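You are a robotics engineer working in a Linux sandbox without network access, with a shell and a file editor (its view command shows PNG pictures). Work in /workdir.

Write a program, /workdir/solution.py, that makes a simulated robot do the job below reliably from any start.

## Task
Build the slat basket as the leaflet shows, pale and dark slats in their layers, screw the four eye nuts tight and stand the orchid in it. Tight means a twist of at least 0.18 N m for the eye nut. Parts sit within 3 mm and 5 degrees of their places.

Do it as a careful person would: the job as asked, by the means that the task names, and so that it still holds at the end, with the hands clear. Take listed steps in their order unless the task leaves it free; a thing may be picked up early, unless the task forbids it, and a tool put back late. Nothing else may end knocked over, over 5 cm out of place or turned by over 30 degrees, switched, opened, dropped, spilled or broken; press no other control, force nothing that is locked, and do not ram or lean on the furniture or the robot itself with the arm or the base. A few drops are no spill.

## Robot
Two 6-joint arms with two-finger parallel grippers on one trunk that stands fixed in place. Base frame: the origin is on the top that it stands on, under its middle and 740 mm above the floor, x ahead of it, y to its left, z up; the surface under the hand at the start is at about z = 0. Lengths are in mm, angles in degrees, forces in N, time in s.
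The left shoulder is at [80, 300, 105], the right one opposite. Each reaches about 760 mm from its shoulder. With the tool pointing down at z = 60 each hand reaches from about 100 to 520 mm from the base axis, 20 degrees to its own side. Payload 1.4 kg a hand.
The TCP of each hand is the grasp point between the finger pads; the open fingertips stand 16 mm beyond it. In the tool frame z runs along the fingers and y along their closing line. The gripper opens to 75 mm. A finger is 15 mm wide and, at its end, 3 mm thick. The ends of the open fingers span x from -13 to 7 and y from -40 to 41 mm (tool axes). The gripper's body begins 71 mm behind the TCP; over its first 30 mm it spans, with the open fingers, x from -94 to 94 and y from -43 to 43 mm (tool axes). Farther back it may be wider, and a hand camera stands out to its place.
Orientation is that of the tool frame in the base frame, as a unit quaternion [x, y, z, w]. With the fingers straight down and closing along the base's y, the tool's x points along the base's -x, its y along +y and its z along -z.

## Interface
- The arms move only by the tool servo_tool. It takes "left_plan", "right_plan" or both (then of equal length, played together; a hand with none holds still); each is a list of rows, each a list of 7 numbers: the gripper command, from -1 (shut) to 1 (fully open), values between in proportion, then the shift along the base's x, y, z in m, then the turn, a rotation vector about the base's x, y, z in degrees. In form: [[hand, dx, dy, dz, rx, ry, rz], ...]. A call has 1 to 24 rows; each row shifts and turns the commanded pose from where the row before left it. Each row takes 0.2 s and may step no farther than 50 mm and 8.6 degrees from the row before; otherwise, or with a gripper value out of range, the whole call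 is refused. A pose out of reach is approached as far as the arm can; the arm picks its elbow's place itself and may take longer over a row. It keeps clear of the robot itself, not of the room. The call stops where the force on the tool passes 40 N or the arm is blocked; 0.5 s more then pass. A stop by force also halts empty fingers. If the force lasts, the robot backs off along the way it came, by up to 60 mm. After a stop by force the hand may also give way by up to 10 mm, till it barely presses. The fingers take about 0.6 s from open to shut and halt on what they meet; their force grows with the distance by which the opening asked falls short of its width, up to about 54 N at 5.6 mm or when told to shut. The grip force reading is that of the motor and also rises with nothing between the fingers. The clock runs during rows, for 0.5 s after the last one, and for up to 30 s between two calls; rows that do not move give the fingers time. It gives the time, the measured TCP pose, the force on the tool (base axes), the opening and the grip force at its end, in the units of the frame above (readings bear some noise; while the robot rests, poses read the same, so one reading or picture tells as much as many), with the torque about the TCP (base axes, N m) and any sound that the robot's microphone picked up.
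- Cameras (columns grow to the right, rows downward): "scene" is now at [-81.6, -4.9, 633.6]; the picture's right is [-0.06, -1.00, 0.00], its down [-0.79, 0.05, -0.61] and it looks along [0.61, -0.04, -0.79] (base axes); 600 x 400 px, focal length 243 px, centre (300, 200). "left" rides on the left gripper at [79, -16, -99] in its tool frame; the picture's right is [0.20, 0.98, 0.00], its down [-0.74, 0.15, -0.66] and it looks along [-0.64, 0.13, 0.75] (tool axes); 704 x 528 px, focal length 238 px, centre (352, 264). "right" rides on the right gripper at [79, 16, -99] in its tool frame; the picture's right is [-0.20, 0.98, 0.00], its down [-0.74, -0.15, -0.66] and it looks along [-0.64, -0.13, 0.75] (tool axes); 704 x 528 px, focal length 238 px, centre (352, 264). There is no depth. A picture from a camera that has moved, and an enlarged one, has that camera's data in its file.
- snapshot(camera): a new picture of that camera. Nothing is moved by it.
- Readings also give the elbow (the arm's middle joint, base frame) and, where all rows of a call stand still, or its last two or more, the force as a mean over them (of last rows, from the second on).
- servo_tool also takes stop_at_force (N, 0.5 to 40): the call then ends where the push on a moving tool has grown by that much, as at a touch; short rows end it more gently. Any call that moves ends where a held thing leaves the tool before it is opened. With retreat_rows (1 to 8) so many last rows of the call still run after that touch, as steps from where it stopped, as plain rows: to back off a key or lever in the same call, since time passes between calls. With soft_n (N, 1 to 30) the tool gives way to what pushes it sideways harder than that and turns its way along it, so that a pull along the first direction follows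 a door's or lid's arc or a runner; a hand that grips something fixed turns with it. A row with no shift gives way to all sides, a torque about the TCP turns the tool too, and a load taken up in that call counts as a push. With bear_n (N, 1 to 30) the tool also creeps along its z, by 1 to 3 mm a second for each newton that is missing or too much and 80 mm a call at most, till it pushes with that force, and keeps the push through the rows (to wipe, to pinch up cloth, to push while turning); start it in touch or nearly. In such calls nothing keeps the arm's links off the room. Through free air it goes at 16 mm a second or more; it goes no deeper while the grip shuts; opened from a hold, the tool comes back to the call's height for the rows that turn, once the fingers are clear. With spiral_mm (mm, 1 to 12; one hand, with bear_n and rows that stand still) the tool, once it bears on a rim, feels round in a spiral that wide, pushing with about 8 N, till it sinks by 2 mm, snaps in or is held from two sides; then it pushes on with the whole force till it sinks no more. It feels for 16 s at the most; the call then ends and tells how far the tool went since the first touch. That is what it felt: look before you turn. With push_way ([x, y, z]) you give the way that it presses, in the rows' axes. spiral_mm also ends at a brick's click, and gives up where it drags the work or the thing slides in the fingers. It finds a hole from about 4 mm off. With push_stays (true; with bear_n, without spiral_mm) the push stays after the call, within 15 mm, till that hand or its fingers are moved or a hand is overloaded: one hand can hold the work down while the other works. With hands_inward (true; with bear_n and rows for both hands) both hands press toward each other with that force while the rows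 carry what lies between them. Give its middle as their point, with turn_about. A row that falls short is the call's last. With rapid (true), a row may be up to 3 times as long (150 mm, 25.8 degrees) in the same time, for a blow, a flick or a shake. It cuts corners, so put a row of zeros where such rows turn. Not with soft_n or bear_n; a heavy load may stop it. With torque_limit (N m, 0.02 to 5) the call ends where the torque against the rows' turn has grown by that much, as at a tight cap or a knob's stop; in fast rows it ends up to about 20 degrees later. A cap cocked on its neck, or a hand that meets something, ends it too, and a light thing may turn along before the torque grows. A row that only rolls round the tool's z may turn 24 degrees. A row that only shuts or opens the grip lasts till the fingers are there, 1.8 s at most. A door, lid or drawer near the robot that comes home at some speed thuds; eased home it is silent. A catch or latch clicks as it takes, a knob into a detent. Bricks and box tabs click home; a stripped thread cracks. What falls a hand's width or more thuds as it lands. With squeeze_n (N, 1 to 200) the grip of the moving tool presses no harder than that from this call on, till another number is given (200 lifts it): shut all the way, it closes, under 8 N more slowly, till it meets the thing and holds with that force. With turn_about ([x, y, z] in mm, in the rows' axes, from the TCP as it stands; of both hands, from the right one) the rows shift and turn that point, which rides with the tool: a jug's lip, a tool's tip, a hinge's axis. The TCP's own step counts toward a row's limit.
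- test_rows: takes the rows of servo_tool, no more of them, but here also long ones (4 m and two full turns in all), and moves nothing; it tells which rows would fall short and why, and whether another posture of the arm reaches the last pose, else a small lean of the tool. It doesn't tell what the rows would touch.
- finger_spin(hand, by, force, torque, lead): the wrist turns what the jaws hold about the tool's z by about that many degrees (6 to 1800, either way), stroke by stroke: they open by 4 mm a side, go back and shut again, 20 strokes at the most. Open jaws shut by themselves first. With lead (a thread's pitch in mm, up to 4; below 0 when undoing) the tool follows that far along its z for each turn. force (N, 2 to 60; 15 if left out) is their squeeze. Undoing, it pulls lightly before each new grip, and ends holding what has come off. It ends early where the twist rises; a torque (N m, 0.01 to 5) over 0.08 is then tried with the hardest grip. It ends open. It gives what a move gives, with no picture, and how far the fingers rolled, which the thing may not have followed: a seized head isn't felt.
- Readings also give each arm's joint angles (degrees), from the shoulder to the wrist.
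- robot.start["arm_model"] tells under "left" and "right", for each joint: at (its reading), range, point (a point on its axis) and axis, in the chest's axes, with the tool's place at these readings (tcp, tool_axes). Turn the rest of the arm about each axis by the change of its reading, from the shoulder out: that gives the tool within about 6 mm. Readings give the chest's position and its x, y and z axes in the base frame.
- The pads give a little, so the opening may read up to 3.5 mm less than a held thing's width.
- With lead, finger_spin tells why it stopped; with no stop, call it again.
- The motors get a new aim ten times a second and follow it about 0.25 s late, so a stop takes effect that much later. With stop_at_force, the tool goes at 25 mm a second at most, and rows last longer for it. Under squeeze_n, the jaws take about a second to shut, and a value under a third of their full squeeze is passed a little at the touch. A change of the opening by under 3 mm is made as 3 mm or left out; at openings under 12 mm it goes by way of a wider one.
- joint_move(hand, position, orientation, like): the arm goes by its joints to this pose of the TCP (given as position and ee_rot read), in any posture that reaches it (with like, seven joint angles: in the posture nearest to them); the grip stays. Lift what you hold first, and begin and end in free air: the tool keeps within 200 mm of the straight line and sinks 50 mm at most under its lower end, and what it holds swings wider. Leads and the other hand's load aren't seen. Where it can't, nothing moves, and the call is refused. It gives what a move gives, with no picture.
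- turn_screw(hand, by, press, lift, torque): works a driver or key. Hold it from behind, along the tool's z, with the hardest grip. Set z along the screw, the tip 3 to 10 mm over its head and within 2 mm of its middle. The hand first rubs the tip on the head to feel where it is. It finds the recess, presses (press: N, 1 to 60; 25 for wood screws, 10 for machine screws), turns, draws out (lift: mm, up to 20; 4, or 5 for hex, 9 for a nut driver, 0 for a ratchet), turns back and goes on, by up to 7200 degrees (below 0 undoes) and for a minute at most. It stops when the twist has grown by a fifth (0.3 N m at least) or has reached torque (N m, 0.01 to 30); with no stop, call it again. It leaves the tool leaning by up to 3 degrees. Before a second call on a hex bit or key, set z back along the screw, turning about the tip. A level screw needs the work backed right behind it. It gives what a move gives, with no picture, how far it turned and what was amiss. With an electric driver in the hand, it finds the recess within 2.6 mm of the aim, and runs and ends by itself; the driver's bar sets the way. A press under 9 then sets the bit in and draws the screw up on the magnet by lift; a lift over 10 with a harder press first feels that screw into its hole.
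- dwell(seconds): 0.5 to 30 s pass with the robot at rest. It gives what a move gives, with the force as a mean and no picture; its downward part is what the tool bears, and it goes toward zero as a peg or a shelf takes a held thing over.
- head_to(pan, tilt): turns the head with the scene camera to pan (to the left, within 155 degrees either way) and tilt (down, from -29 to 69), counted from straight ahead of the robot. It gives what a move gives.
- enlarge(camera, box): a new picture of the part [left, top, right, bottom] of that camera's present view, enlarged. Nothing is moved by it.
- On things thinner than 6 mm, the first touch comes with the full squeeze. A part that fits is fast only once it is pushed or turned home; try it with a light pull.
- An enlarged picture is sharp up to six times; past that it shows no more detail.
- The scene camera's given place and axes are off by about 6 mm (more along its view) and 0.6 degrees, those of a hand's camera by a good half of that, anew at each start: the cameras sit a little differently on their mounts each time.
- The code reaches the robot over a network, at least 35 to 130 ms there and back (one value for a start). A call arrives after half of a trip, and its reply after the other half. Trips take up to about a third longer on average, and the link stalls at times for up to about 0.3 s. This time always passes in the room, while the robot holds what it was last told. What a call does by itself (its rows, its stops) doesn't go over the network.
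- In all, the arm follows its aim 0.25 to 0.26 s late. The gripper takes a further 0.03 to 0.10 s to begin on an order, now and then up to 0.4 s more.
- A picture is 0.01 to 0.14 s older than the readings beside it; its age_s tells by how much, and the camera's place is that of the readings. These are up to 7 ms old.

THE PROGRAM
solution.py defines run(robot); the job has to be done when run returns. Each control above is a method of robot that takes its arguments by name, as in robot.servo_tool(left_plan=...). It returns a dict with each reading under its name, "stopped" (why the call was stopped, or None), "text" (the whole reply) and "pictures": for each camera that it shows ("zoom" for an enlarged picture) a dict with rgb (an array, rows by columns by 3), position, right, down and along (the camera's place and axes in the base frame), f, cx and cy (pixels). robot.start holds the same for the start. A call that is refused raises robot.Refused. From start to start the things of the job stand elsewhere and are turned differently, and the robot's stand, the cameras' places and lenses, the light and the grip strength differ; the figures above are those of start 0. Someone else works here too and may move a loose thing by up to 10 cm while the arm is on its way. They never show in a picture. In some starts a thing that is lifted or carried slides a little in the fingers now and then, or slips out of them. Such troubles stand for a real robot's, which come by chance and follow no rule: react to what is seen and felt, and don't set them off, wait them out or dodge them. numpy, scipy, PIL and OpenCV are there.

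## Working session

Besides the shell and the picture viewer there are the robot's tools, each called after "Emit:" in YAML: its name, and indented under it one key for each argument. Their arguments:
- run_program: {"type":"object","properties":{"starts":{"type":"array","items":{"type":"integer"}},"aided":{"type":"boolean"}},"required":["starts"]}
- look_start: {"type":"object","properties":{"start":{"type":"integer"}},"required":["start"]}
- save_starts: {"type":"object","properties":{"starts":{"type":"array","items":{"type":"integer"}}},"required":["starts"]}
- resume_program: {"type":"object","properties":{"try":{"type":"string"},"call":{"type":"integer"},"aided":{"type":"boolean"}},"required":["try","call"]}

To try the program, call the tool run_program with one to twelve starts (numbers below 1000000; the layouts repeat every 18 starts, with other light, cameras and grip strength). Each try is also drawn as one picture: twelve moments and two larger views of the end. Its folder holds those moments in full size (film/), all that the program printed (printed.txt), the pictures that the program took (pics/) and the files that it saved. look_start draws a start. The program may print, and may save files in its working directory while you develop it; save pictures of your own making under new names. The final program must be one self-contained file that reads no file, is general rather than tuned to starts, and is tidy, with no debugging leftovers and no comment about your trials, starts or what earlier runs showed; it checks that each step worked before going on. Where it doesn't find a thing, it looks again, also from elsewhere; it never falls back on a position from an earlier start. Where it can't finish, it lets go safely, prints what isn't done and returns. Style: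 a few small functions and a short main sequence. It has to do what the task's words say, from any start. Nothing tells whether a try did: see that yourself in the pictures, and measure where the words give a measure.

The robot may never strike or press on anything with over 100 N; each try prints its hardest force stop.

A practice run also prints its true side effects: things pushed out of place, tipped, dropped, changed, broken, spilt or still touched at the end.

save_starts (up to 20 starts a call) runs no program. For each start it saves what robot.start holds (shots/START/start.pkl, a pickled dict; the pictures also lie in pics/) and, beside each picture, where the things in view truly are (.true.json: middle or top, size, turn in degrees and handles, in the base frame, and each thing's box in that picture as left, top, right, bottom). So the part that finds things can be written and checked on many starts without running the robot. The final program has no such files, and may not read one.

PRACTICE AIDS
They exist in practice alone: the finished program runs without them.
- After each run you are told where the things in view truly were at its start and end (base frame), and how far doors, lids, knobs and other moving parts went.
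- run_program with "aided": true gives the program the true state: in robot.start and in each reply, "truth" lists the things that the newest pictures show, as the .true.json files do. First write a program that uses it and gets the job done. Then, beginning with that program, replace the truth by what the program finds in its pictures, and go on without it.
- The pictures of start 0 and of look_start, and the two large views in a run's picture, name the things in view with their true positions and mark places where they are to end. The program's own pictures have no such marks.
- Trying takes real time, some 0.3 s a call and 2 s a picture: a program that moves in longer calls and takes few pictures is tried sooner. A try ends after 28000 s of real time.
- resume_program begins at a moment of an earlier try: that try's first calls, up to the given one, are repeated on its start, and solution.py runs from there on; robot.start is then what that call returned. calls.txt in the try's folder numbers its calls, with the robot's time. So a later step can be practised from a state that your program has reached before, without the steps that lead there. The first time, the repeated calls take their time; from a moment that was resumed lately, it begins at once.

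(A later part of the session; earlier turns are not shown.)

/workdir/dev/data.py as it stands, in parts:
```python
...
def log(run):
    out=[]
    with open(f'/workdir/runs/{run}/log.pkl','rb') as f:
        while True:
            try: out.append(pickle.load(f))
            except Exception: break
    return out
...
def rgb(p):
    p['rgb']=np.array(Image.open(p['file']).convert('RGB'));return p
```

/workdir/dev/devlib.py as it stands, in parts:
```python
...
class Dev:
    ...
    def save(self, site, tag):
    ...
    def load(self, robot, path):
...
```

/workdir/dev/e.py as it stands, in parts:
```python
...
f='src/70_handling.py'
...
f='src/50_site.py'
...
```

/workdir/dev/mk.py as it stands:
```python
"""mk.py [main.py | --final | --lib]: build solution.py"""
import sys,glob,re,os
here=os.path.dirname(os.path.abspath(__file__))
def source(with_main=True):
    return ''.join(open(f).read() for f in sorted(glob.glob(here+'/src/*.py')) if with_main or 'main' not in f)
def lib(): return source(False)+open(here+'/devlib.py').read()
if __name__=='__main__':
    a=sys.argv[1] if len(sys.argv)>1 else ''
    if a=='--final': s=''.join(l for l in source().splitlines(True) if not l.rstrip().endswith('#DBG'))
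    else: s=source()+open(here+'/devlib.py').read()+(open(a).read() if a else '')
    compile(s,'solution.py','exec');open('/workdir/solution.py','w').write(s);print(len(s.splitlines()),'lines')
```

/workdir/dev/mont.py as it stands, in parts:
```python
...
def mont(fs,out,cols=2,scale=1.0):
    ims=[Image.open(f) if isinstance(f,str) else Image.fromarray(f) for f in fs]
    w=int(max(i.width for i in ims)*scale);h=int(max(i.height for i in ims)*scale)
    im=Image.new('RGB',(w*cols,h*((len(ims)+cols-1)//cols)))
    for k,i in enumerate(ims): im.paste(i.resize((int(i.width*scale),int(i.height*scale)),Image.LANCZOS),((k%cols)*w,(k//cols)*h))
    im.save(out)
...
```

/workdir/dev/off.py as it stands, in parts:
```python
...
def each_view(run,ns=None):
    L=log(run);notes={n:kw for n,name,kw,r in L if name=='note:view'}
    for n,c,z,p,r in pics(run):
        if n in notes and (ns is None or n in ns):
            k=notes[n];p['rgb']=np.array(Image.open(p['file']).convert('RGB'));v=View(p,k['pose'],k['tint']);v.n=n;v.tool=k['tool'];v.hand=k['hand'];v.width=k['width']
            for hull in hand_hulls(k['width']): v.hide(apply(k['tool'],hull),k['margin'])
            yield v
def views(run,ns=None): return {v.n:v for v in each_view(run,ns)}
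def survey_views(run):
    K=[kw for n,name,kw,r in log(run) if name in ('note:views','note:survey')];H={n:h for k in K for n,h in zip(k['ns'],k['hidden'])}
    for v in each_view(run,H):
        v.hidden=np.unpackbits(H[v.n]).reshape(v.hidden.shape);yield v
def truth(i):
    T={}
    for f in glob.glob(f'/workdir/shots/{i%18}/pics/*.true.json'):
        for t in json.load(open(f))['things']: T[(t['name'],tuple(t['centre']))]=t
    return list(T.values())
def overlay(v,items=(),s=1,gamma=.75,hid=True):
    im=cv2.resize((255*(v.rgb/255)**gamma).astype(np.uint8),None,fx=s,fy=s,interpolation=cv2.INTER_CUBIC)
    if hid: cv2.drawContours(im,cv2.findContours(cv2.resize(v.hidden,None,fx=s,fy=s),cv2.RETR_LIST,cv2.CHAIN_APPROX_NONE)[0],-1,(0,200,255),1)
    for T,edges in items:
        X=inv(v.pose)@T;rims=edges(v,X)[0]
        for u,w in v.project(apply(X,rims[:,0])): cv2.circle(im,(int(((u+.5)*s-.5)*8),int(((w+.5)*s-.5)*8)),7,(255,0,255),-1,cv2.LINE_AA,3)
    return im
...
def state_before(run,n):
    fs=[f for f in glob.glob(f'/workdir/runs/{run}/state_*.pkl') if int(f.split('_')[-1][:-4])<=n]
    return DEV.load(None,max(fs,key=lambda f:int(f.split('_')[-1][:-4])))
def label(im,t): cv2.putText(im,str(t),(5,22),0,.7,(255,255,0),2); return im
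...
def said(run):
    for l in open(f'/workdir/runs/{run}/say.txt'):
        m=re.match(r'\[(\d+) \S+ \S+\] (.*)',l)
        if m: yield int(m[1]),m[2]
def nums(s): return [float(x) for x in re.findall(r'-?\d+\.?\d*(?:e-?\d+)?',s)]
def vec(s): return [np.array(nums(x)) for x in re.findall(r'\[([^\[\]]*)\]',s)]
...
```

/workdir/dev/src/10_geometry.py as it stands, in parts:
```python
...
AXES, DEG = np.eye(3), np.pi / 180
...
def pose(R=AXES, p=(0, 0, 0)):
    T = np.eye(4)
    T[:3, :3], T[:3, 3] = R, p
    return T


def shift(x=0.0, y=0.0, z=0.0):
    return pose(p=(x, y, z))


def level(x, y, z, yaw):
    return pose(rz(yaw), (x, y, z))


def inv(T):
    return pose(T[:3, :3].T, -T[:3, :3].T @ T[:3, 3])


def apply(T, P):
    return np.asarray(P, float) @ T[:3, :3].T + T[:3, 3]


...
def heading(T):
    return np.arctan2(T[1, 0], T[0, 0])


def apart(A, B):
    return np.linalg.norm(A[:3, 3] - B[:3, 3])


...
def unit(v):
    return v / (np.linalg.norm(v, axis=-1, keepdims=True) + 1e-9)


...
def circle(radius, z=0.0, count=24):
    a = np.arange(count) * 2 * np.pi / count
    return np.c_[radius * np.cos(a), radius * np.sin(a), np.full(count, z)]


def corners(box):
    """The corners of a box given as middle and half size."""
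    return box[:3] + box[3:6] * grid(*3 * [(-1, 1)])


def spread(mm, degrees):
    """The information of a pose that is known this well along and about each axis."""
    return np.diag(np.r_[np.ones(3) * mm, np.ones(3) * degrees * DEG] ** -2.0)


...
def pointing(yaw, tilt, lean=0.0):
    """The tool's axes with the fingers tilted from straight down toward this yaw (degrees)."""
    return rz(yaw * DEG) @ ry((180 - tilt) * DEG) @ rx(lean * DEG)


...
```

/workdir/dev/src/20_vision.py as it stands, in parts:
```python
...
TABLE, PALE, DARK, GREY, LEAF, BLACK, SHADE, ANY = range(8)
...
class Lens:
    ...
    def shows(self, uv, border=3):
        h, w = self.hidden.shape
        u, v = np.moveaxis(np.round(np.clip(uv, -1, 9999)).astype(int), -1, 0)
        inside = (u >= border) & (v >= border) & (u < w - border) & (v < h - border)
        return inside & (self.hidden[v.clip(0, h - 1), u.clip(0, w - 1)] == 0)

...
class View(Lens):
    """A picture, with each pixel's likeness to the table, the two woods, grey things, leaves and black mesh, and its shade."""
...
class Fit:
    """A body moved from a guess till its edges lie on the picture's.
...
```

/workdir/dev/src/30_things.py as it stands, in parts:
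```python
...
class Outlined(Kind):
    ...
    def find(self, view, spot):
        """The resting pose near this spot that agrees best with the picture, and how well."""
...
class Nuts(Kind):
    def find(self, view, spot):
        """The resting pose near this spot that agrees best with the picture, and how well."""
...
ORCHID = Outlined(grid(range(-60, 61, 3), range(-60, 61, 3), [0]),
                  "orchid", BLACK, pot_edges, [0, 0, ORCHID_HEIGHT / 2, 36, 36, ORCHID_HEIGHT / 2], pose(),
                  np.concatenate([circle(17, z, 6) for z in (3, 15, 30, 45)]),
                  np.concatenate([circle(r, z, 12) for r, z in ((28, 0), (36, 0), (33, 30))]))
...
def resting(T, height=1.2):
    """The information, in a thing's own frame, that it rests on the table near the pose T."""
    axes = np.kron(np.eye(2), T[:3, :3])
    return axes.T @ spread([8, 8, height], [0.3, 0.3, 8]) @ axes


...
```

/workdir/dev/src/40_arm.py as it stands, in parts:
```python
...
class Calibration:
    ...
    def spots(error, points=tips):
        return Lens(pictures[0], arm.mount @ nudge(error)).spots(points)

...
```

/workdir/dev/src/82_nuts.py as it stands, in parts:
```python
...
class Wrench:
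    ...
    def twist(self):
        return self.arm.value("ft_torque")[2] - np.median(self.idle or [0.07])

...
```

```bash
cd /workdir; cat dev/truejig.py; cat dev/data.py; cat dev/mont.py; python3 -c "
import sys; sys.path.insert(0,'/workdir/dev'); from off import *
for i in range(18):
    for t in truth(i):
        if 'orchid' in t['name']: print(i,t)
"
```

```text
"""the jig's true pose for a run, from loose slats seen together with it"""
from off import *
def true_jig(run):
    site=state_before(run,141) if '25' not in run[-2:] else state_before(run,128)
    s=int(run.split('start')[1]);tr=[t for t in truth(s) if 'slat' in t['name']]
    A=[];B=[]
    for t in site.things:
        if t.kind.tone in SLATS:
            k=min(tr,key=lambda x:np.linalg.norm(np.array(x['centre'])-t.pose[:3,3]))
            if np.linalg.norm(np.array(k['centre'])-t.pose[:3,3])<35: t.true=k
    for v in each_view(run,range(8,60)):
        f=Fit(v,site.jig,site.jig_edges,spread(4,1.5),(8,6,4,3,2))
        if f.share<.7: continue
        v.pose=site.jig@inv(f.seen)
        for t in site.things:
            if hasattr(t,'true') and apart(t.pose,site.jig)<260 and v.shows(v.spots(apply(t.pose,corners(SLAT)))).all():
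                g=Fit(v,t.pose,t.kind.edges,resting(t.pose,.2),(8,6,4,2))
                if g.share>.8: A.append(apply(inv(site.jig),g.pose[:3,3])[:2]);B.append(t.true['centre'][:2])
    A,B=np.array(A)@[1,1j],np.array(B)@[1,1j];a=np.angle(((B-B.mean())*np.conj(A-A.mean())).sum());c=B.mean()-np.exp(1j*a)*A.mean()
    return level(c.real,c.imag,0,a),len(A),np.abs(c+np.exp(1j*a)*A-B).mean(),np.abs(A.mean())
if __name__=='__main__':
    J={}
    for run in sys.argv[1:]:
        try: T,n,res,off_=true_jig(run)
        except Exception as e: print(run,e);continue
        o=[t for n_,name,kw,r in log(run) for t in r.get('truth',[]) if 'orchid' in t['name']][-1]
        print(run,T[:2,3].round(1),round(heading(T)/DEG,1),n,round(res,1),round(off_),'orchid',(np.array(o['centre'][:2])-T[:2,3]).round(1),o['yaw']);J[int(run.split('start')[1])%18]=T
    pickle.dump(J,open('/tmp/J2.pkl','wb'))
import pickle,glob,os,numpy as np
from PIL import Image
np.set_printoptions(precision=2,suppress=True,linewidth=200)
def log(run):
    out=[]
    with open(f'/workdir/runs/{run}/log.pkl','rb') as f:
        while True:
            try: out.append(pickle.load(f))
            except Exception: break
    return out
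def pics(run):
    "yield (n, camera, picture dict, last readings)"
    last=None
    fs=sorted(glob.glob(f'/workdir/runs/{run}/pics/*.png'),key=lambda f:int(os.path.basename(f).split('_')[0]))
    byc={c:[f for f in fs if f.endswith(c+'.png')] for c in ('left','right','scene','zoom')}
    for n,name,kw,r in log(run):
        if 'left_position' in r: last=r
        for c,p in r.get('pictures',{}).items():
            f=byc[c].pop(0) if byc[c] else ''
            if os.path.exists(f):
                p=dict(p);p['file']=f
                yield n,kw.get('camera',c),c=='zoom',p,last
def rgb(p):
    p['rgb']=np.array(Image.open(p['file']).convert('RGB'));return p
import sys
from PIL import Image
def mont(fs,out,cols=2,scale=1.0):
    ims=[Image.open(f) if isinstance(f,str) else Image.fromarray(f) for f in fs]
    w=int(max(i.width for i in ims)*scale);h=int(max(i.height for i in ims)*scale)
    im=Image.new('RGB',(w*cols,h*((len(ims)+cols-1)//cols)))
    for k,i in enumerate(ims): im.paste(i.resize((int(i.width*scale),int(i.height*scale)),Image.LANCZOS),((k%cols)*w,(k//cols)*h))
    im.save(out)
if __name__=='__main__':
    mont(sys.argv[4:],sys.argv[1],int(sys.argv[2]),float(sys.argv[3]))
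0 {'name': 'basket orchid', 'centre': [612.0, -359.0, 72.0], 'size': [79.0, 52.0, 144.0], 'yaw': -1.0, 'tilt': 0, 'foot_top_z': [0.0, 144.0]}
1 {'name': 'basket orchid', 'centre': [450.0, -543.0, 72.0], 'size': [79.0, 52.0, 144.0], 'yaw': -100.0, 'tilt': 0, 'foot_top_z': [0.0, 144.0]}
2 {'name': 'basket orchid', 'centre': [492.0, -514.0, 72.0], 'size': [79.0, 52.0, 144.0], 'yaw': -10.0, 'tilt': 0, 'foot_top_z': [0.0, 144.0]}
3 {'name': 'basket orchid', 'centre': [472.0, -681.0, 72.0], 'size': [79.0, 52.0, 144.0], 'yaw': -26.0, 'tilt': 0, 'foot_top_z': [0.0, 144.0]}
4 {'name': 'basket orchid', 'centre': [566.0, -604.0, 72.0], 'size': [79.0, 52.0, 144.0], 'yaw': -79.0, 'tilt': 0, 'foot_top_z': [0.0, 144.0]}
5 {'name': 'basket orchid', 'centre': [473.0, -479.0, 72.0], 'size': [79.0, 52.0, 144.0], 'yaw': -14.0, 'tilt': 0, 'foot_top_z': [0.0, 144.0]}
6 {'name': 'basket orchid', 'centre': [558.0, -535.0, 72.0], 'size': [79.0, 52.0, 144.0], 'yaw': -43.0, 'tilt': 0, 'foot_top_z': [0.0, 144.0]}
7 {'name': 'basket orchid', 'centre': [353.0, -289.0, 72.0], 'size': [79.0, 52.0, 144.0], 'yaw': 89.0, 'tilt': 0, 'foot_top_z': [0.0, 144.0]}
8 {'name': 'basket orchid', 'centre': [216.0, -581.0, 72.0], 'size': [79.0, 52.0, 144.0], 'yaw': -156.0, 'tilt': 0, 'foot_top_z': [0.0, 144.0]}
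9 {'name': 'basket orchid', 'centre': [273.0, -564.0, 72.0], 'size': [79.0, 52.0, 144.0], 'yaw': 111.0, 'tilt': 0, 'foot_top_z': [0.0, 144.0]}
10 {'name': 'basket orchid', 'centre': [543.0, -492.0, 72.0], 'size': [79.0, 52.0, 144.0], 'yaw': 18.0, 'tilt': 0, 'foot_top_z': [0.0, 144.0]}
11 {'name': 'basket orchid', 'centre': [461.0, -460.0, 72.0], 'size': [79.0, 52.0, 144.0], 'yaw': -80.0, 'tilt': 0, 'foot_top_z': [0.0, 144.0]}
12 {'name': 'basket orchid', 'centre': [656.0, -400.0, 72.0], 'size': [79.0, 52.0, 144.0], 'yaw': -66.0, 'tilt': 0, 'foot_top_z': [0.0, 144.0]}
13 {'name': 'basket orchid', 'centre': [610.0, -476.0, 72.0], 'size': [79.0, 52.0, 144.0], 'yaw': -7.0, 'tilt': 0, 'foot_top_z': [0.0, 144.0]}
14 {'name': 'basket orchid', 'centre': [548.0, -388.0, 72.0], 'size': [79.0, 52.0, 144.0], 'yaw': -168.0, 'tilt': 0, 'foot_top_z': [0.0, 144.0]}
15 {'name': 'basket orchid', 'centre': [475.0, -532.0, 72.0], 'size': [79.0, 52.0, 144.0], 'yaw': -6.0, 'tilt': 0, 'foot_top_z': [0.0, 144.0]}
16 {'name': 'basket orchid', 'centre': [549.0, -528.0, 72.0], 'size': [79.0, 52.0, 144.0], 'yaw': -172.0, 'tilt': 0, 'foot_top_z': [0.0, 144.0]}
17 {'name': 'basket orchid', 'centre': [535.0, -407.0, 72.0], 'size': [79.0, 52.0, 144.0], 'yaw': -17.0, 'tilt': 0, 'foot_top_z': [0.0, 144.0]}
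```

```bash
cd /workdir; cat > /tmp/o1.py <<'E'
import sys; sys.path.insert(0,'/workdir/dev'); from off import *
ims=[]
for s in (27,28,30,31):
    run=f'034_start{s}'
    ns=[n for n,l in said(run) if l.startswith(' confirm')][-1:]+[n for n,l in said(run) if l.startswith(' held')][:1]
    for v in each_view(run,ns):
        ims.append(label(overlay(v,hid=False,gamma=.6),f'{s} {v.n}'))
mont(ims,'/tmp/o1.png',2,.85)
E
python3 /tmp/o1.py
```

```text
(no output)
```

View /tmp/o1.png

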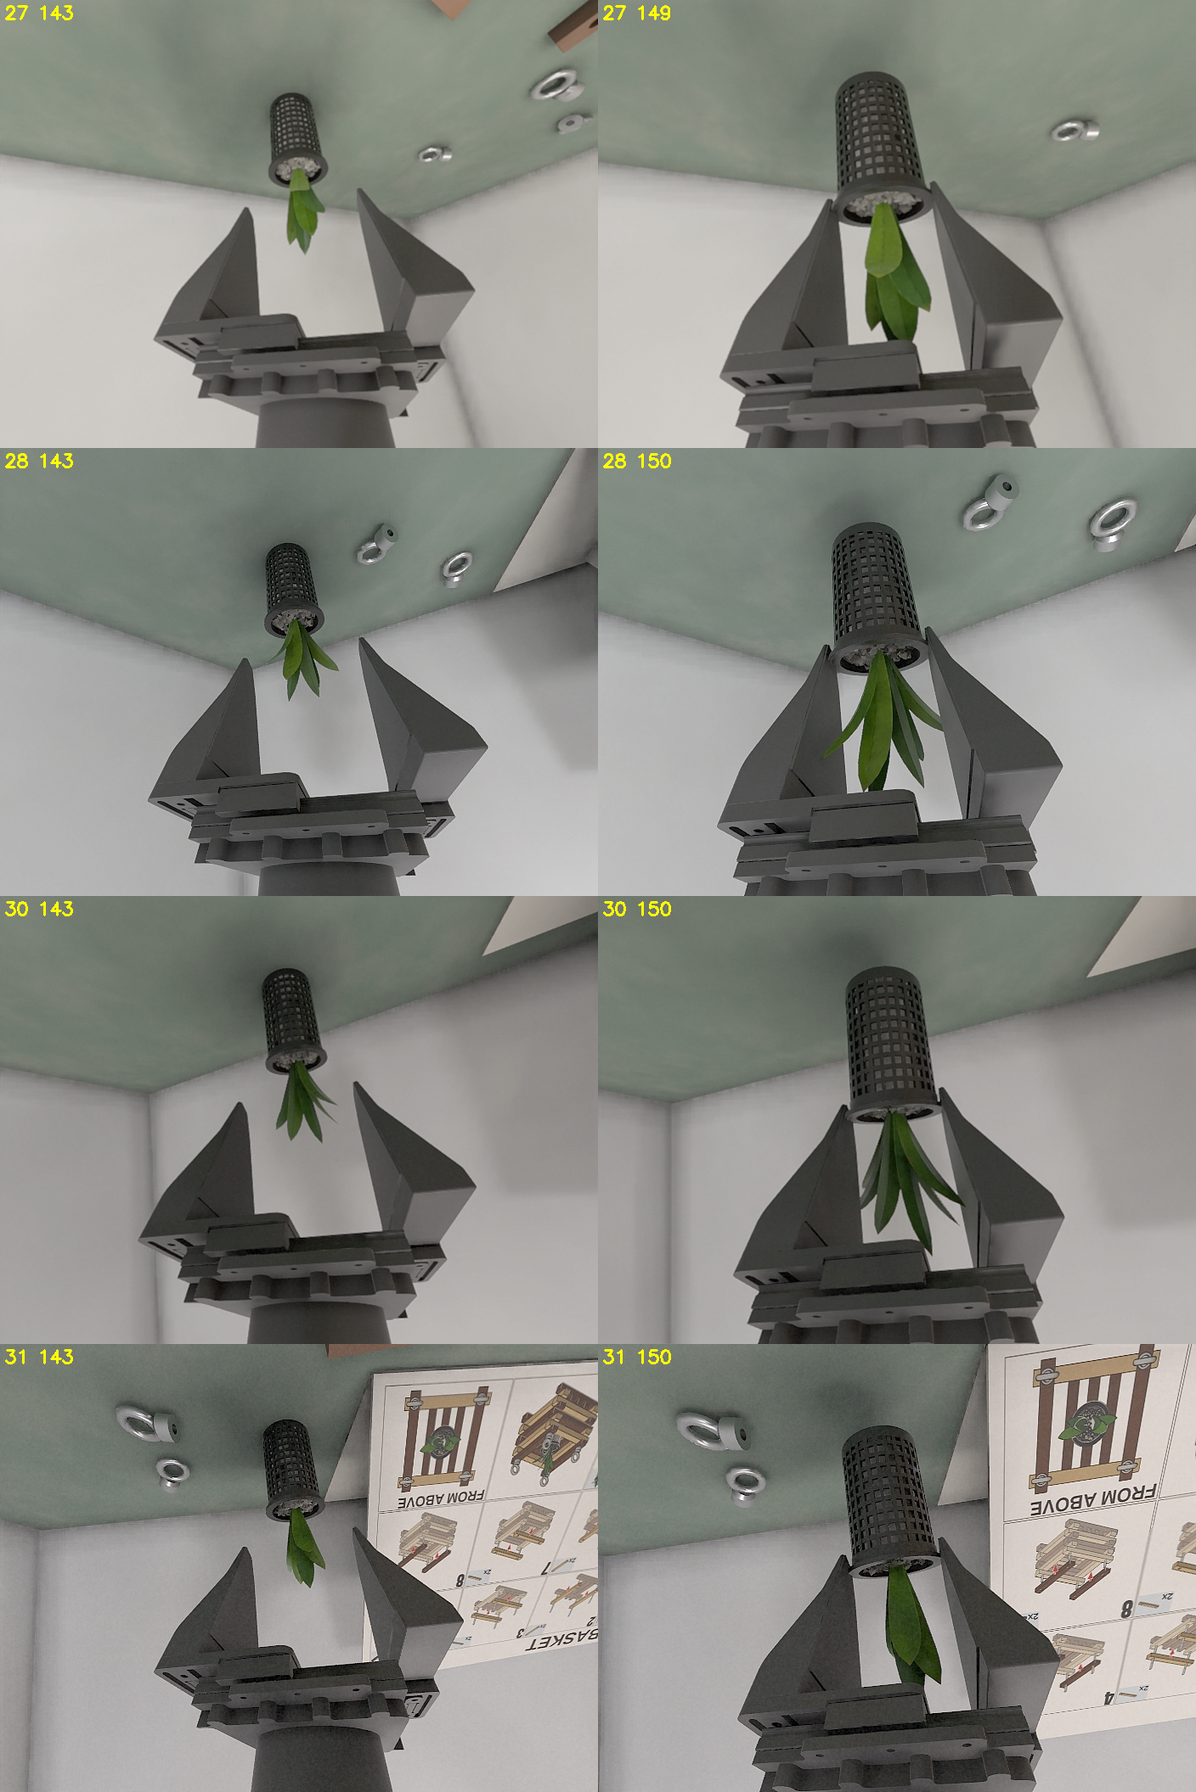

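```bash
cd /workdir; cat > /tmp/o2.py <<'E'
import sys; sys.path.insert(0,'/workdir/dev'); from off import *
for v in each_view('034_start31',[150]):
    im=overlay(v,hid=False,gamma=.8,s=3)[::-1,::-1]
    Image.fromarray(np.ascontiguousarray(im[400:,:800])).save('/tmp/o2.png')
E
python3 /tmp/o2.py; ls runs/00[1-6]_*/ | head -40; ls runs/034_start31/film; ls *.md *.png 2>/dev/null
```

```text
runs/002_start1/:
pics

runs/003_start0/:
calls.txt
film
film.png
pics
printed.txt
solution.py

runs/004_start2/:
pics

runs/005_start0/:
calls.txt
film
film.png
log.pkl
pics
printed.txt
solution.py

runs/006_start0/:
calls.txt
film
film.png
log.pkl
pics
printed.txt
solution.py

runs/006_start18/:
calls.txt
film
film.png
log.pkl
pics
printed.txt
solution.py
00_0s.png
01_16s.png
02_36s.png
03_56s.png
04_77s.png
05_98s.png
06_111s.png
07_130s.png
08_158s.png
09_191s.png
10_228s.png
11_266s.png
```

View /tmp/o2.png

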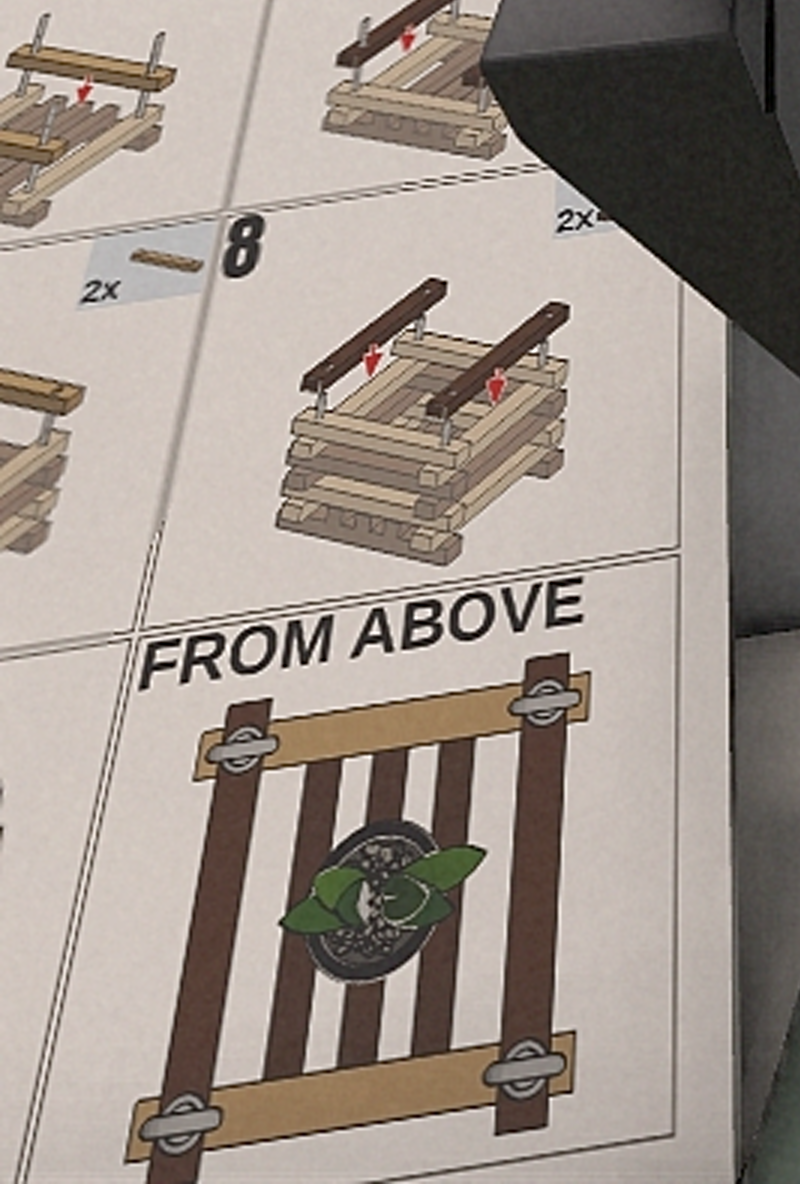

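View /workdir/runs/034_start31/film.png

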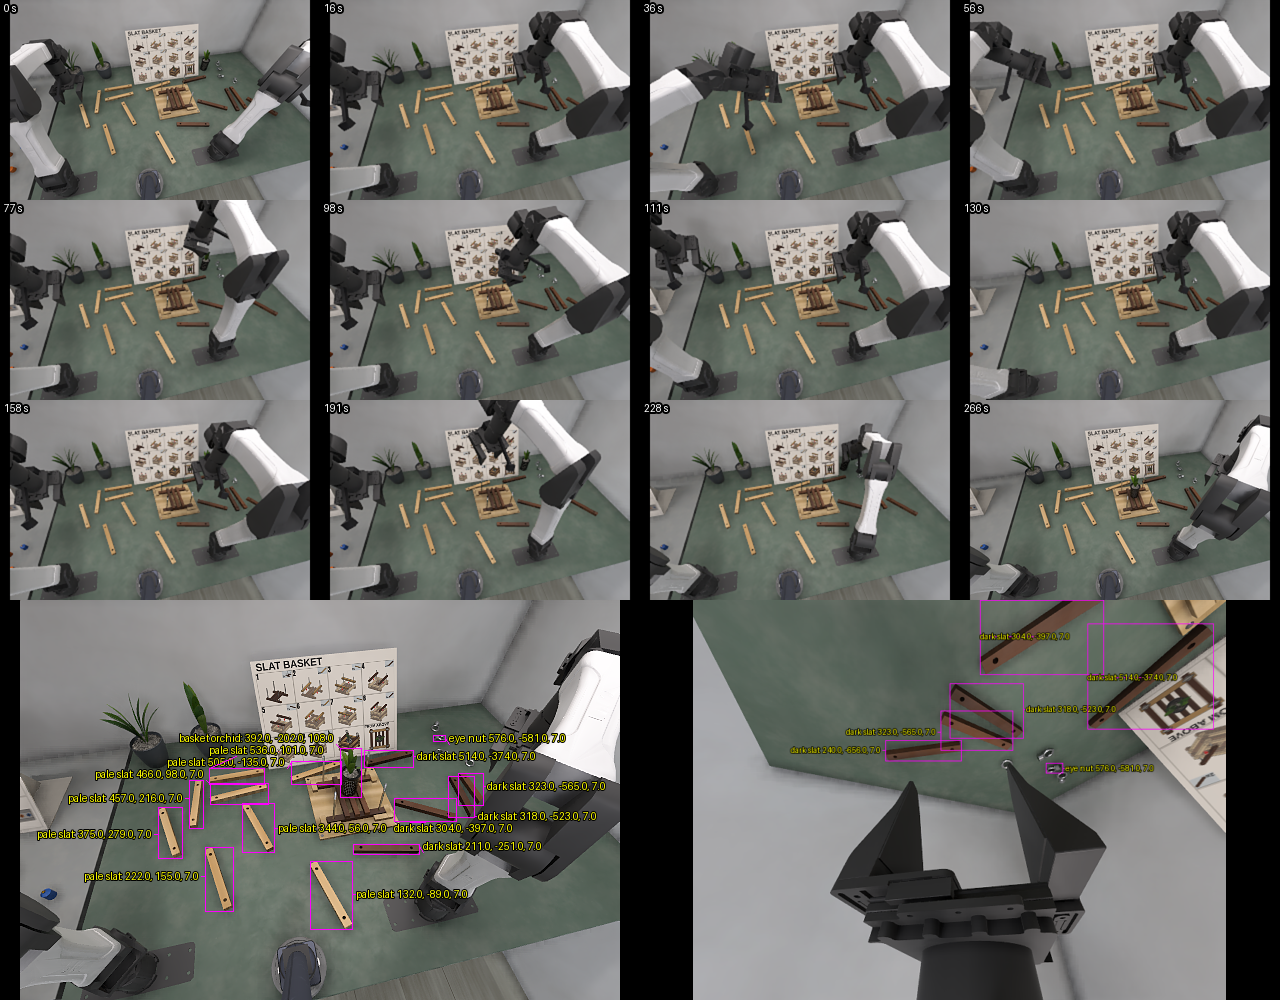

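```bash
cd /workdir; cat > /tmp/o3.py <<'E'
import sys; sys.path.insert(0,'/workdir/dev'); from off import *
import off
D=[]
for s in range(25,35):
    run=f'034_start{s}'
    L=list(said(run));tr={n:[t for t in r.get('truth',[]) if 'orchid' in t['name']] for n,name,kw,r in log(run) if r.get('truth')}
    for k,(n,l) in enumerate(L):
        if l.startswith(' confirm'):
            xy=vec([x for m,x in L[:k] if x.startswith('move')][-1])[0]+vec(l)[0][:2]
            v=views(run,[n])[n];D.append((s,n,v,xy,tr.get(n,[None])[0]))
pickle.dump([(s,n,v.__dict__,xy,t) for s,n,v,xy,t in D],open('/tmp/conf.pkl','wb'))
for foot,waist in ((21,22.5),(21.5,23),(22,23),(22,23.5),(22,24),(22.5,23.5)):
    off.POT_FOOT,off.POT_WAIST=foot,waist
    out=[]
    for s,n,v,xy,t in D:
        T=level(*xy,3,0)
        for _ in range(2): f=Fit(v,T,pot_edges,resting(T,10),(6,4,3,2));T=f.pose
        out.append(T[2,3])
    print(foot,waist,np.round(out,1),np.mean(out).round(2))
E
python3 /tmp/o3.py
```

```text
21 22.5 [ 5.6  8.1  8.1  7.8  8.  11.1  9.3  8.2  8.1  9.2  8.8  9.3  7.   5.1  8.7  6.5  9.2] 8.12
21.5 23 [3.3 3.9 4.3 3.9 4.1 7.  5.2 4.4 5.  5.2 4.  5.3 3.6 1.8 5.2 2.5 5.2] 4.34
22 23 [2.4 2.9 3.1 2.8 2.9 5.7 3.8 2.9 4.5 4.  3.2 4.4 2.6 0.9 4.1 1.1 4.2] 3.27
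22 23.5 [ 1.   0.6  0.6  0.3  0.5  1.7  1.8  1.   1.8  1.1  0.6  1.2  0.2 -1.7  1.  -1.2  1.2] 0.7
22 24 [-0.3 -2.2 -1.5 -2.3 -2.1 -1.2 -0.6 -1.3 -0.2 -1.4 -2.6 -2.2 -2.2 -4.4 -2.  -3.8 -2.6] -1.95
22.5 23.5 [ 0.1 -0.5 -0.7 -0.8 -0.6  0.5  0.7 -0.3  0.4 -0.1 -1.   0.3 -0.8 -2.6 -0.1 -2.7  0.2] -0.47
```

```bash
cd /workdir; cat > /tmp/o4.py <<'E'
import sys; sys.path.insert(0,'/workdir/dev'); from off import *
import off
off.POT_FOOT,off.POT_WAIST=22.3,23.5
D=[]
for s,n,d,xy,t in pickle.load(open('/tmp/conf.pkl','rb')):
    v=View.__new__(View);v.__dict__=d;D.append((s,n,v,xy,t))
ims=[]
for s,n,v,xy,t in D[:1]+D[4:]:
    T=level(*xy,0,0)
    for _ in range(2): f=Fit(v,T,pot_edges,resting(T,.3),(6,4,3,2));T=f.pose
    print(s,n,T[:3,3],t and (t['centre'],t['yaw']))
    # plane through the axis facing the camera
    side=unit(np.cross(T[:3,3]-v.pose[:3,3],AXES[2]))
    S=6;c=v.spots(apply(T,[0,0,80]))
    im=overlay(v,s=S,hid=False,gamma=.6)
    for r,z in ((22.3,0),(23.5,52),(26,72),(26,68)):
        cv2.polylines(im,[((v.spots(apply(T,circle(r,z,60)))+.5)*S*8-4).astype(np.int32)],True,(255,0,255),1,cv2.LINE_AA,3)
    u,w=(c*S).astype(int);ims.append(label(im[max(w-620,0):w+280,u-300:u+300].copy(),s))
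mont(ims[:8],'/tmp/o4.png',4,.75)
E
python3 /tmp/o4.py
```

```text
25 131 [ 359.21 -292.97    0.11] ([353.0, -289.0, 72.0], 89.0)
26 175 [ 226.02 -632.62    0.  ] ([219.0, -634.0, 72.0], -167.0)
26 185 [ 229.28 -645.09    0.03] ([221.0, -647.0, 72.0], -164.0)
26 197 [ 242.07 -667.64    0.08] ([233.0, -670.0, 72.0], -166.0)
26 208 [ 246.89 -678.87    0.03] ([239.0, -680.0, 72.0], -162.0)
26 220 [ 260.23 -710.84    0.03] ([253.0, -712.0, 73.0], -123.0)
27 143 [ 269.82 -565.96    0.02] ([273.0, -564.0, 72.0], 111.0)
28 143 [ 539.39 -499.46    0.01] ([543.0, -492.0, 72.0], 18.0)
29 143 [ 465.31 -452.4     0.03] ([461.0, -460.0, 72.0], -80.0)
30 143 [ 656.99 -394.89   -0.01] ([656.0, -400.0, 72.0], -66.0)
31 143 [ 602.56 -468.33   -0.07] ([610.0, -476.0, 72.0], -7.0)
32 143 [ 559.29 -383.5     0.01] ([548.0, -388.0, 72.0], -168.0)
33 143 [ 464.5  -528.38   -0.03] ([475.0, -532.0, 72.0], -6.0)
34 143 [ 552.3  -525.17    0.02] ([549.0, -528.0, 72.0], -172.0)
```

View /tmp/o4.png

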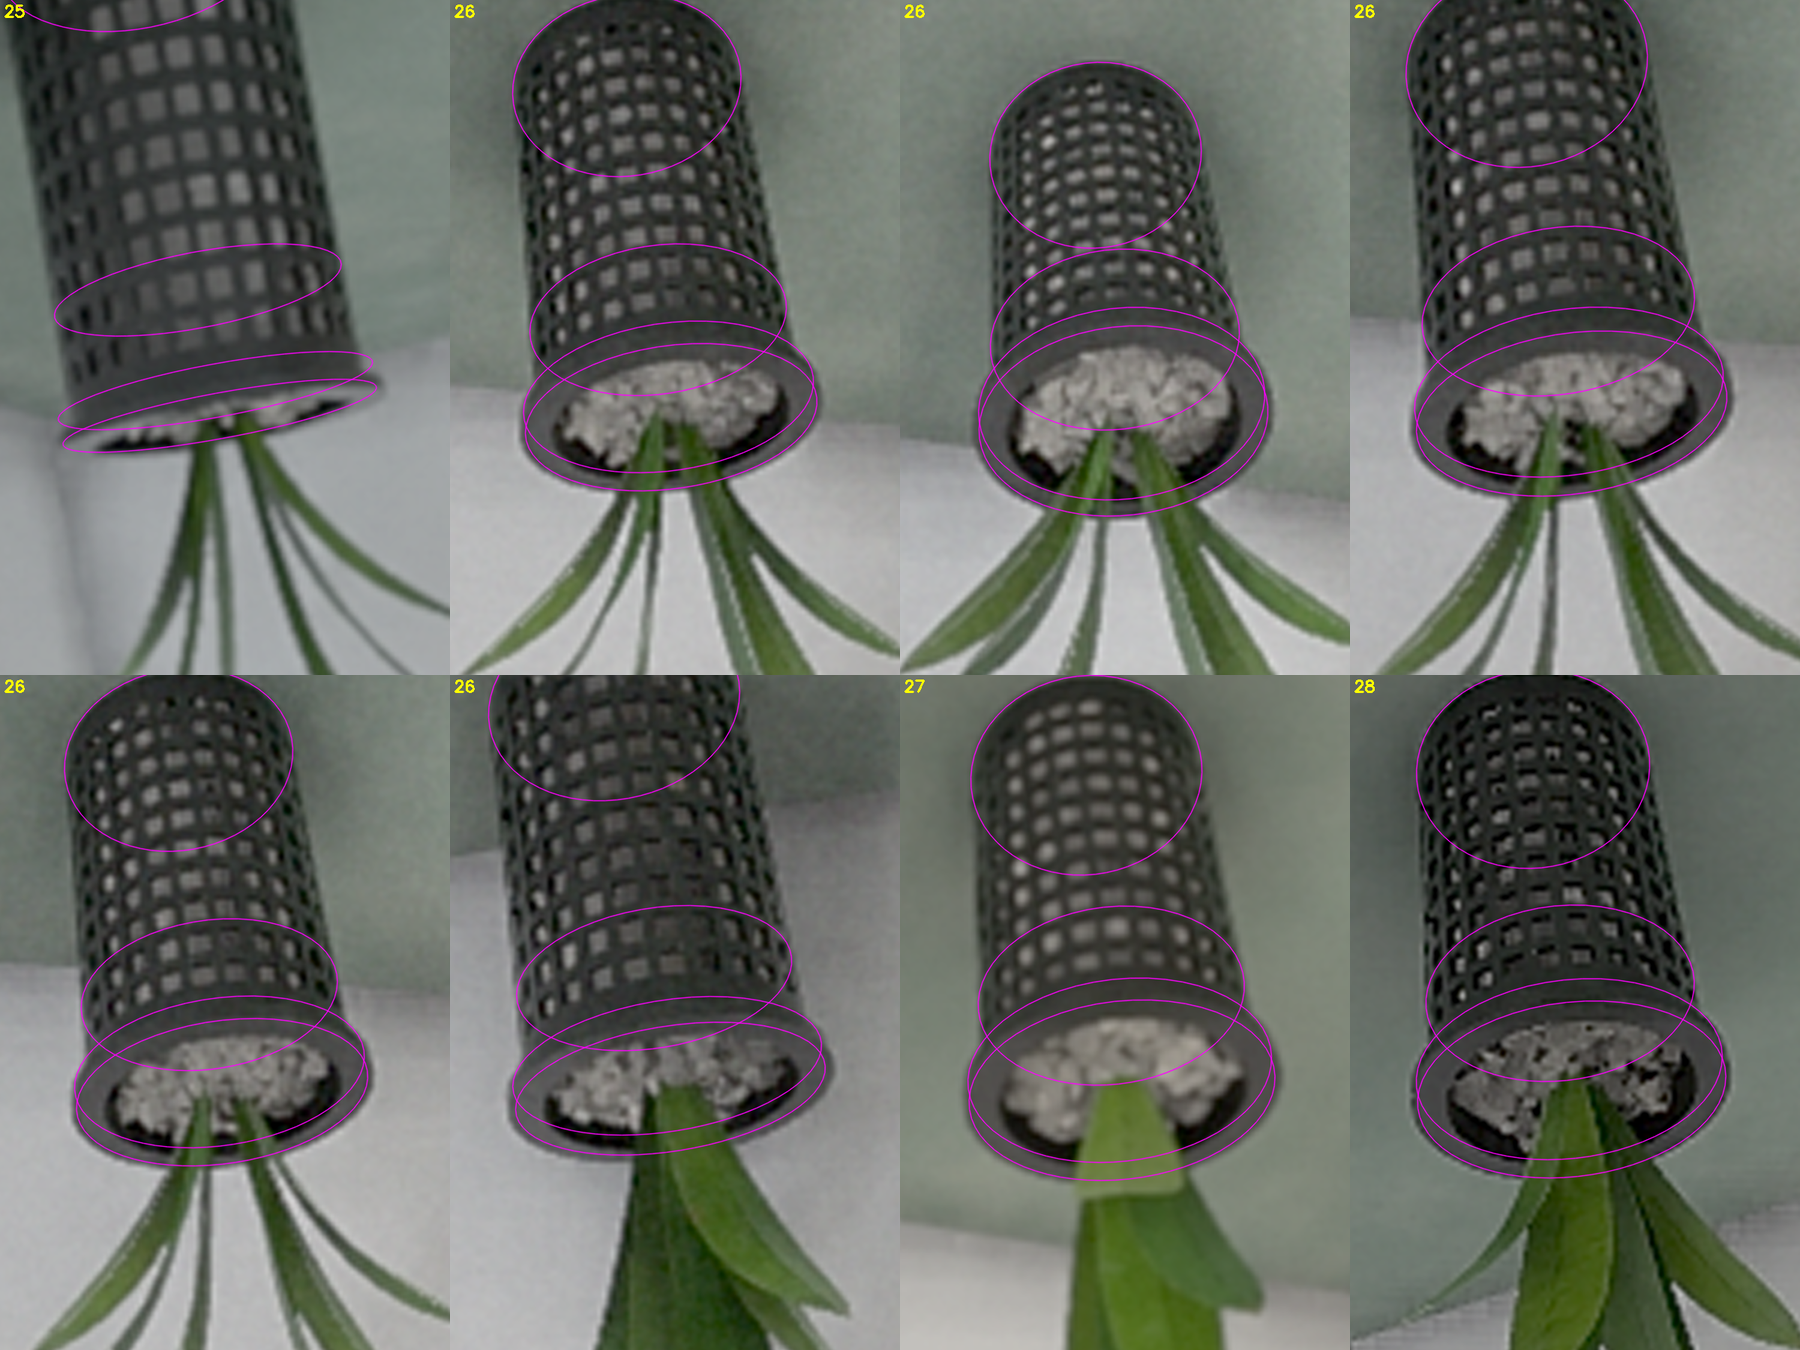

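```bash
cd /workdir; cat > /tmp/o5.py <<'E'
import sys; sys.path.insert(0,'/workdir/dev'); from off import *
import off
off.POT_FOOT,off.POT_WAIST=22.3,23.5
out=[]
def crop(v,T):
    uv=v.spots(apply(T,corners(np.array([0,0,105,52,52,48.]))));h,w=v.hidden.shape
    lo=np.clip(uv.min(0),0,[w,h]).astype(int);hi=np.clip(uv.max(0),0,[w,h]).astype(int)
    sl=np.s_[lo[1]:hi[1],lo[0]:hi[0]]
    return dict(X=inv(v.pose)@T,f=v.f,c=v.centre-lo,leaf=v.like[sl][...,LEAF].copy(),hid=v.hidden[sl].copy(),rgb=v.rgb[sl].astype(np.uint8))
for s in range(25,35):
    run=f'034_start{s}';L=list(said(run));G=log(run)
    tr={n:[t for t in r.get('truth',[]) if 'orchid' in t['name']] for n,name,kw,r in G if r.get('truth')}
    site=state_before(run,141 if s!=25 else 128);o=[t for t in site.things if t.kind is ORCHID][0];t0=[t for t in truth(s) if 'orchid' in t['name']][0]
    for v in survey_views(run):
        if apart(v.pose,o.pose)<650 and v.shows(v.spots(apply(o.pose,corners(ORCHID.box)))).all():
            T,sc=ORCHID.find(v,o.pose[:3,3])
            if sc>.3 and apart(T,o.pose)<30: out.append(dict(crop(v,level(*T[:3,3],t0['yaw']*DEG)),s=s,n=v.n,kind='survey'))
    for k,(n,l) in enumerate(L):
        if l.startswith(' confirm') and tr.get(n):
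            xy=vec([x for m,x in L[:k] if x.startswith('move')][-1])[0]+vec(l)[0][:2];v=views(run,[n])[n];T=level(*xy,0,0)
            for _ in range(2): T=Fit(v,T,pot_edges,resting(T,.3),(6,4,3,2)).pose
            out.append(dict(crop(v,level(*T[:3,3],tr[n][0]['yaw']*DEG)),s=s,n=n,kind='confirm'))
        if l.startswith(' held') and tr.get(n):
            mv=[x for m,x in L[:k] if x.startswith('move')][-1];tilt=round(nums(mv.split(']')[-1])[0])
            tool=pose(pointing(0,tilt),(0,0,69))@shift(1,0,-6);v=views(run,[n])[n];T=v.tool@inv(tool)
            for _ in range(2): T=Fit(v,T,pot_edges,spread([5,.5,3],[1,3,1]),(16,12,8,5,3)).pose
            print(s,n,tilt,twist(tool@inv(v.tool)@T)/[1,1,1,DEG,DEG,DEG],tr[n][0]['tilt'])
            T=T@level(0,0,0,tr[n][0]['yaw']*DEG-heading(T))
            out.append(dict(crop(v,T),s=s,n=n,kind='held'))
pickle.dump(out,open('/tmp/leaf.pkl','wb'));print(len(out),[(d['kind'][0],d['leaf'].shape[0]) for d in out])
ims=[]
for d in out:
    a=np.hstack([d['rgb'],np.repeat((d['leaf']*255*(1-.6*d['hid'])).astype(np.uint8)[...,None],3,2)]);ims.append(cv2.resize(a,(300,150)))
mont(ims[:66],'/tmp/o5.png',6)
E
python3 /tmp/o5.py
```

```text
25 137 57 [10.36  0.48 -4.02  0.18 -0.25  0.08] 3
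25 139 57 [10.35  0.58 -4.    0.3  -0.14  0.05] 3
26 226 42 [ 5.72 -1.2  -2.71 -1.09 -1.44 -0.02] 1
26 228 42 [ 5.48 -1.03 -2.46 -0.96 -1.35 -0.14] 1
27 149 30 [ 5.88  0.08 -5.76 -0.22 -1.15  0.1 ] 1
27 151 30 [ 6.2  -0.   -6.2  -0.22 -0.95  0.03] 1
28 150 30 [ 5.    0.45 -2.79  0.17 -1.32 -0.1 ] 2
28 152 30 [ 3.51  0.8  -1.5   0.49 -0.6  -0.13] 2
29 150 30 [ 6.42 -1.23 -4.13 -0.72  1.44  0.05] 3
29 152 30 [ 5.39 -1.07 -2.85 -0.73  1.02 -0.21] 2
30 150 42 [ 5.68  2.65 -4.28  1.73 -2.7   0.28] 3
30 152 42 [ 7.27  2.07 -5.14  0.88 -4.63  0.37] 4
31 150 42 [11.22 -0.72 -3.95 -0.55 -0.37 -0.07] 1
31 153 42 [13.52 -0.57 -3.22 -0.46 -2.67 -0.14] 1
32 150 30 [ 5.28 -0.18 -5.2   0.22 -0.6  -0.16] 2
32 152 30 [ 4.3   0.02 -3.73 -0.13 -0.96 -0.01] 1
33 151 30 [ 3.39 -0.2  -4.62 -0.32 -0.89 -0.02] 1
33 153 30 [ 3.85 -0.33 -5.04 -0.4  -1.03 -0.12] 1
34 150 30 [ 2.6  -2.08 -3.31 -1.64 -0.05 -0.35] 2
34 152 30 [ 2.83 -1.91 -3.67 -1.4   0.25 -0.32] 2
54 [('s', 152), ('s', 131), ('c', 206), ('h', 325), ('h', 321), ('c', 212), ('c', 194), ('c', 183), ('c', 178), ('c', 192), ('c', 198), ('c', 187), ('c', 208), ('h', 393), ('h', 395), ('s', 117), ('c', 200), ('h', 398), ('h', 396), ('s', 231), ('s', 233), ('s', 96), ('c', 229), ('h', 453), ('h', 452), ('s', 108), ('c', 240), ('h', 435), ('h', 443), ('s', 170), ('s', 199), ('c', 224), ('h', 418), ('h', 429), ('s', 211), ('s', 104), ('s', 82), ('c', 189), ('h', 364), ('h', 372), ('s', 233), ('s', 299), ('c', 244), ('h', 456), ('h', 459), ('s', 281), ('c', 254), ('h', 472), ('h', 467), ('s', 214), ('s', 89), ('c', 244), ('h', 462), ('h', 457)]
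```

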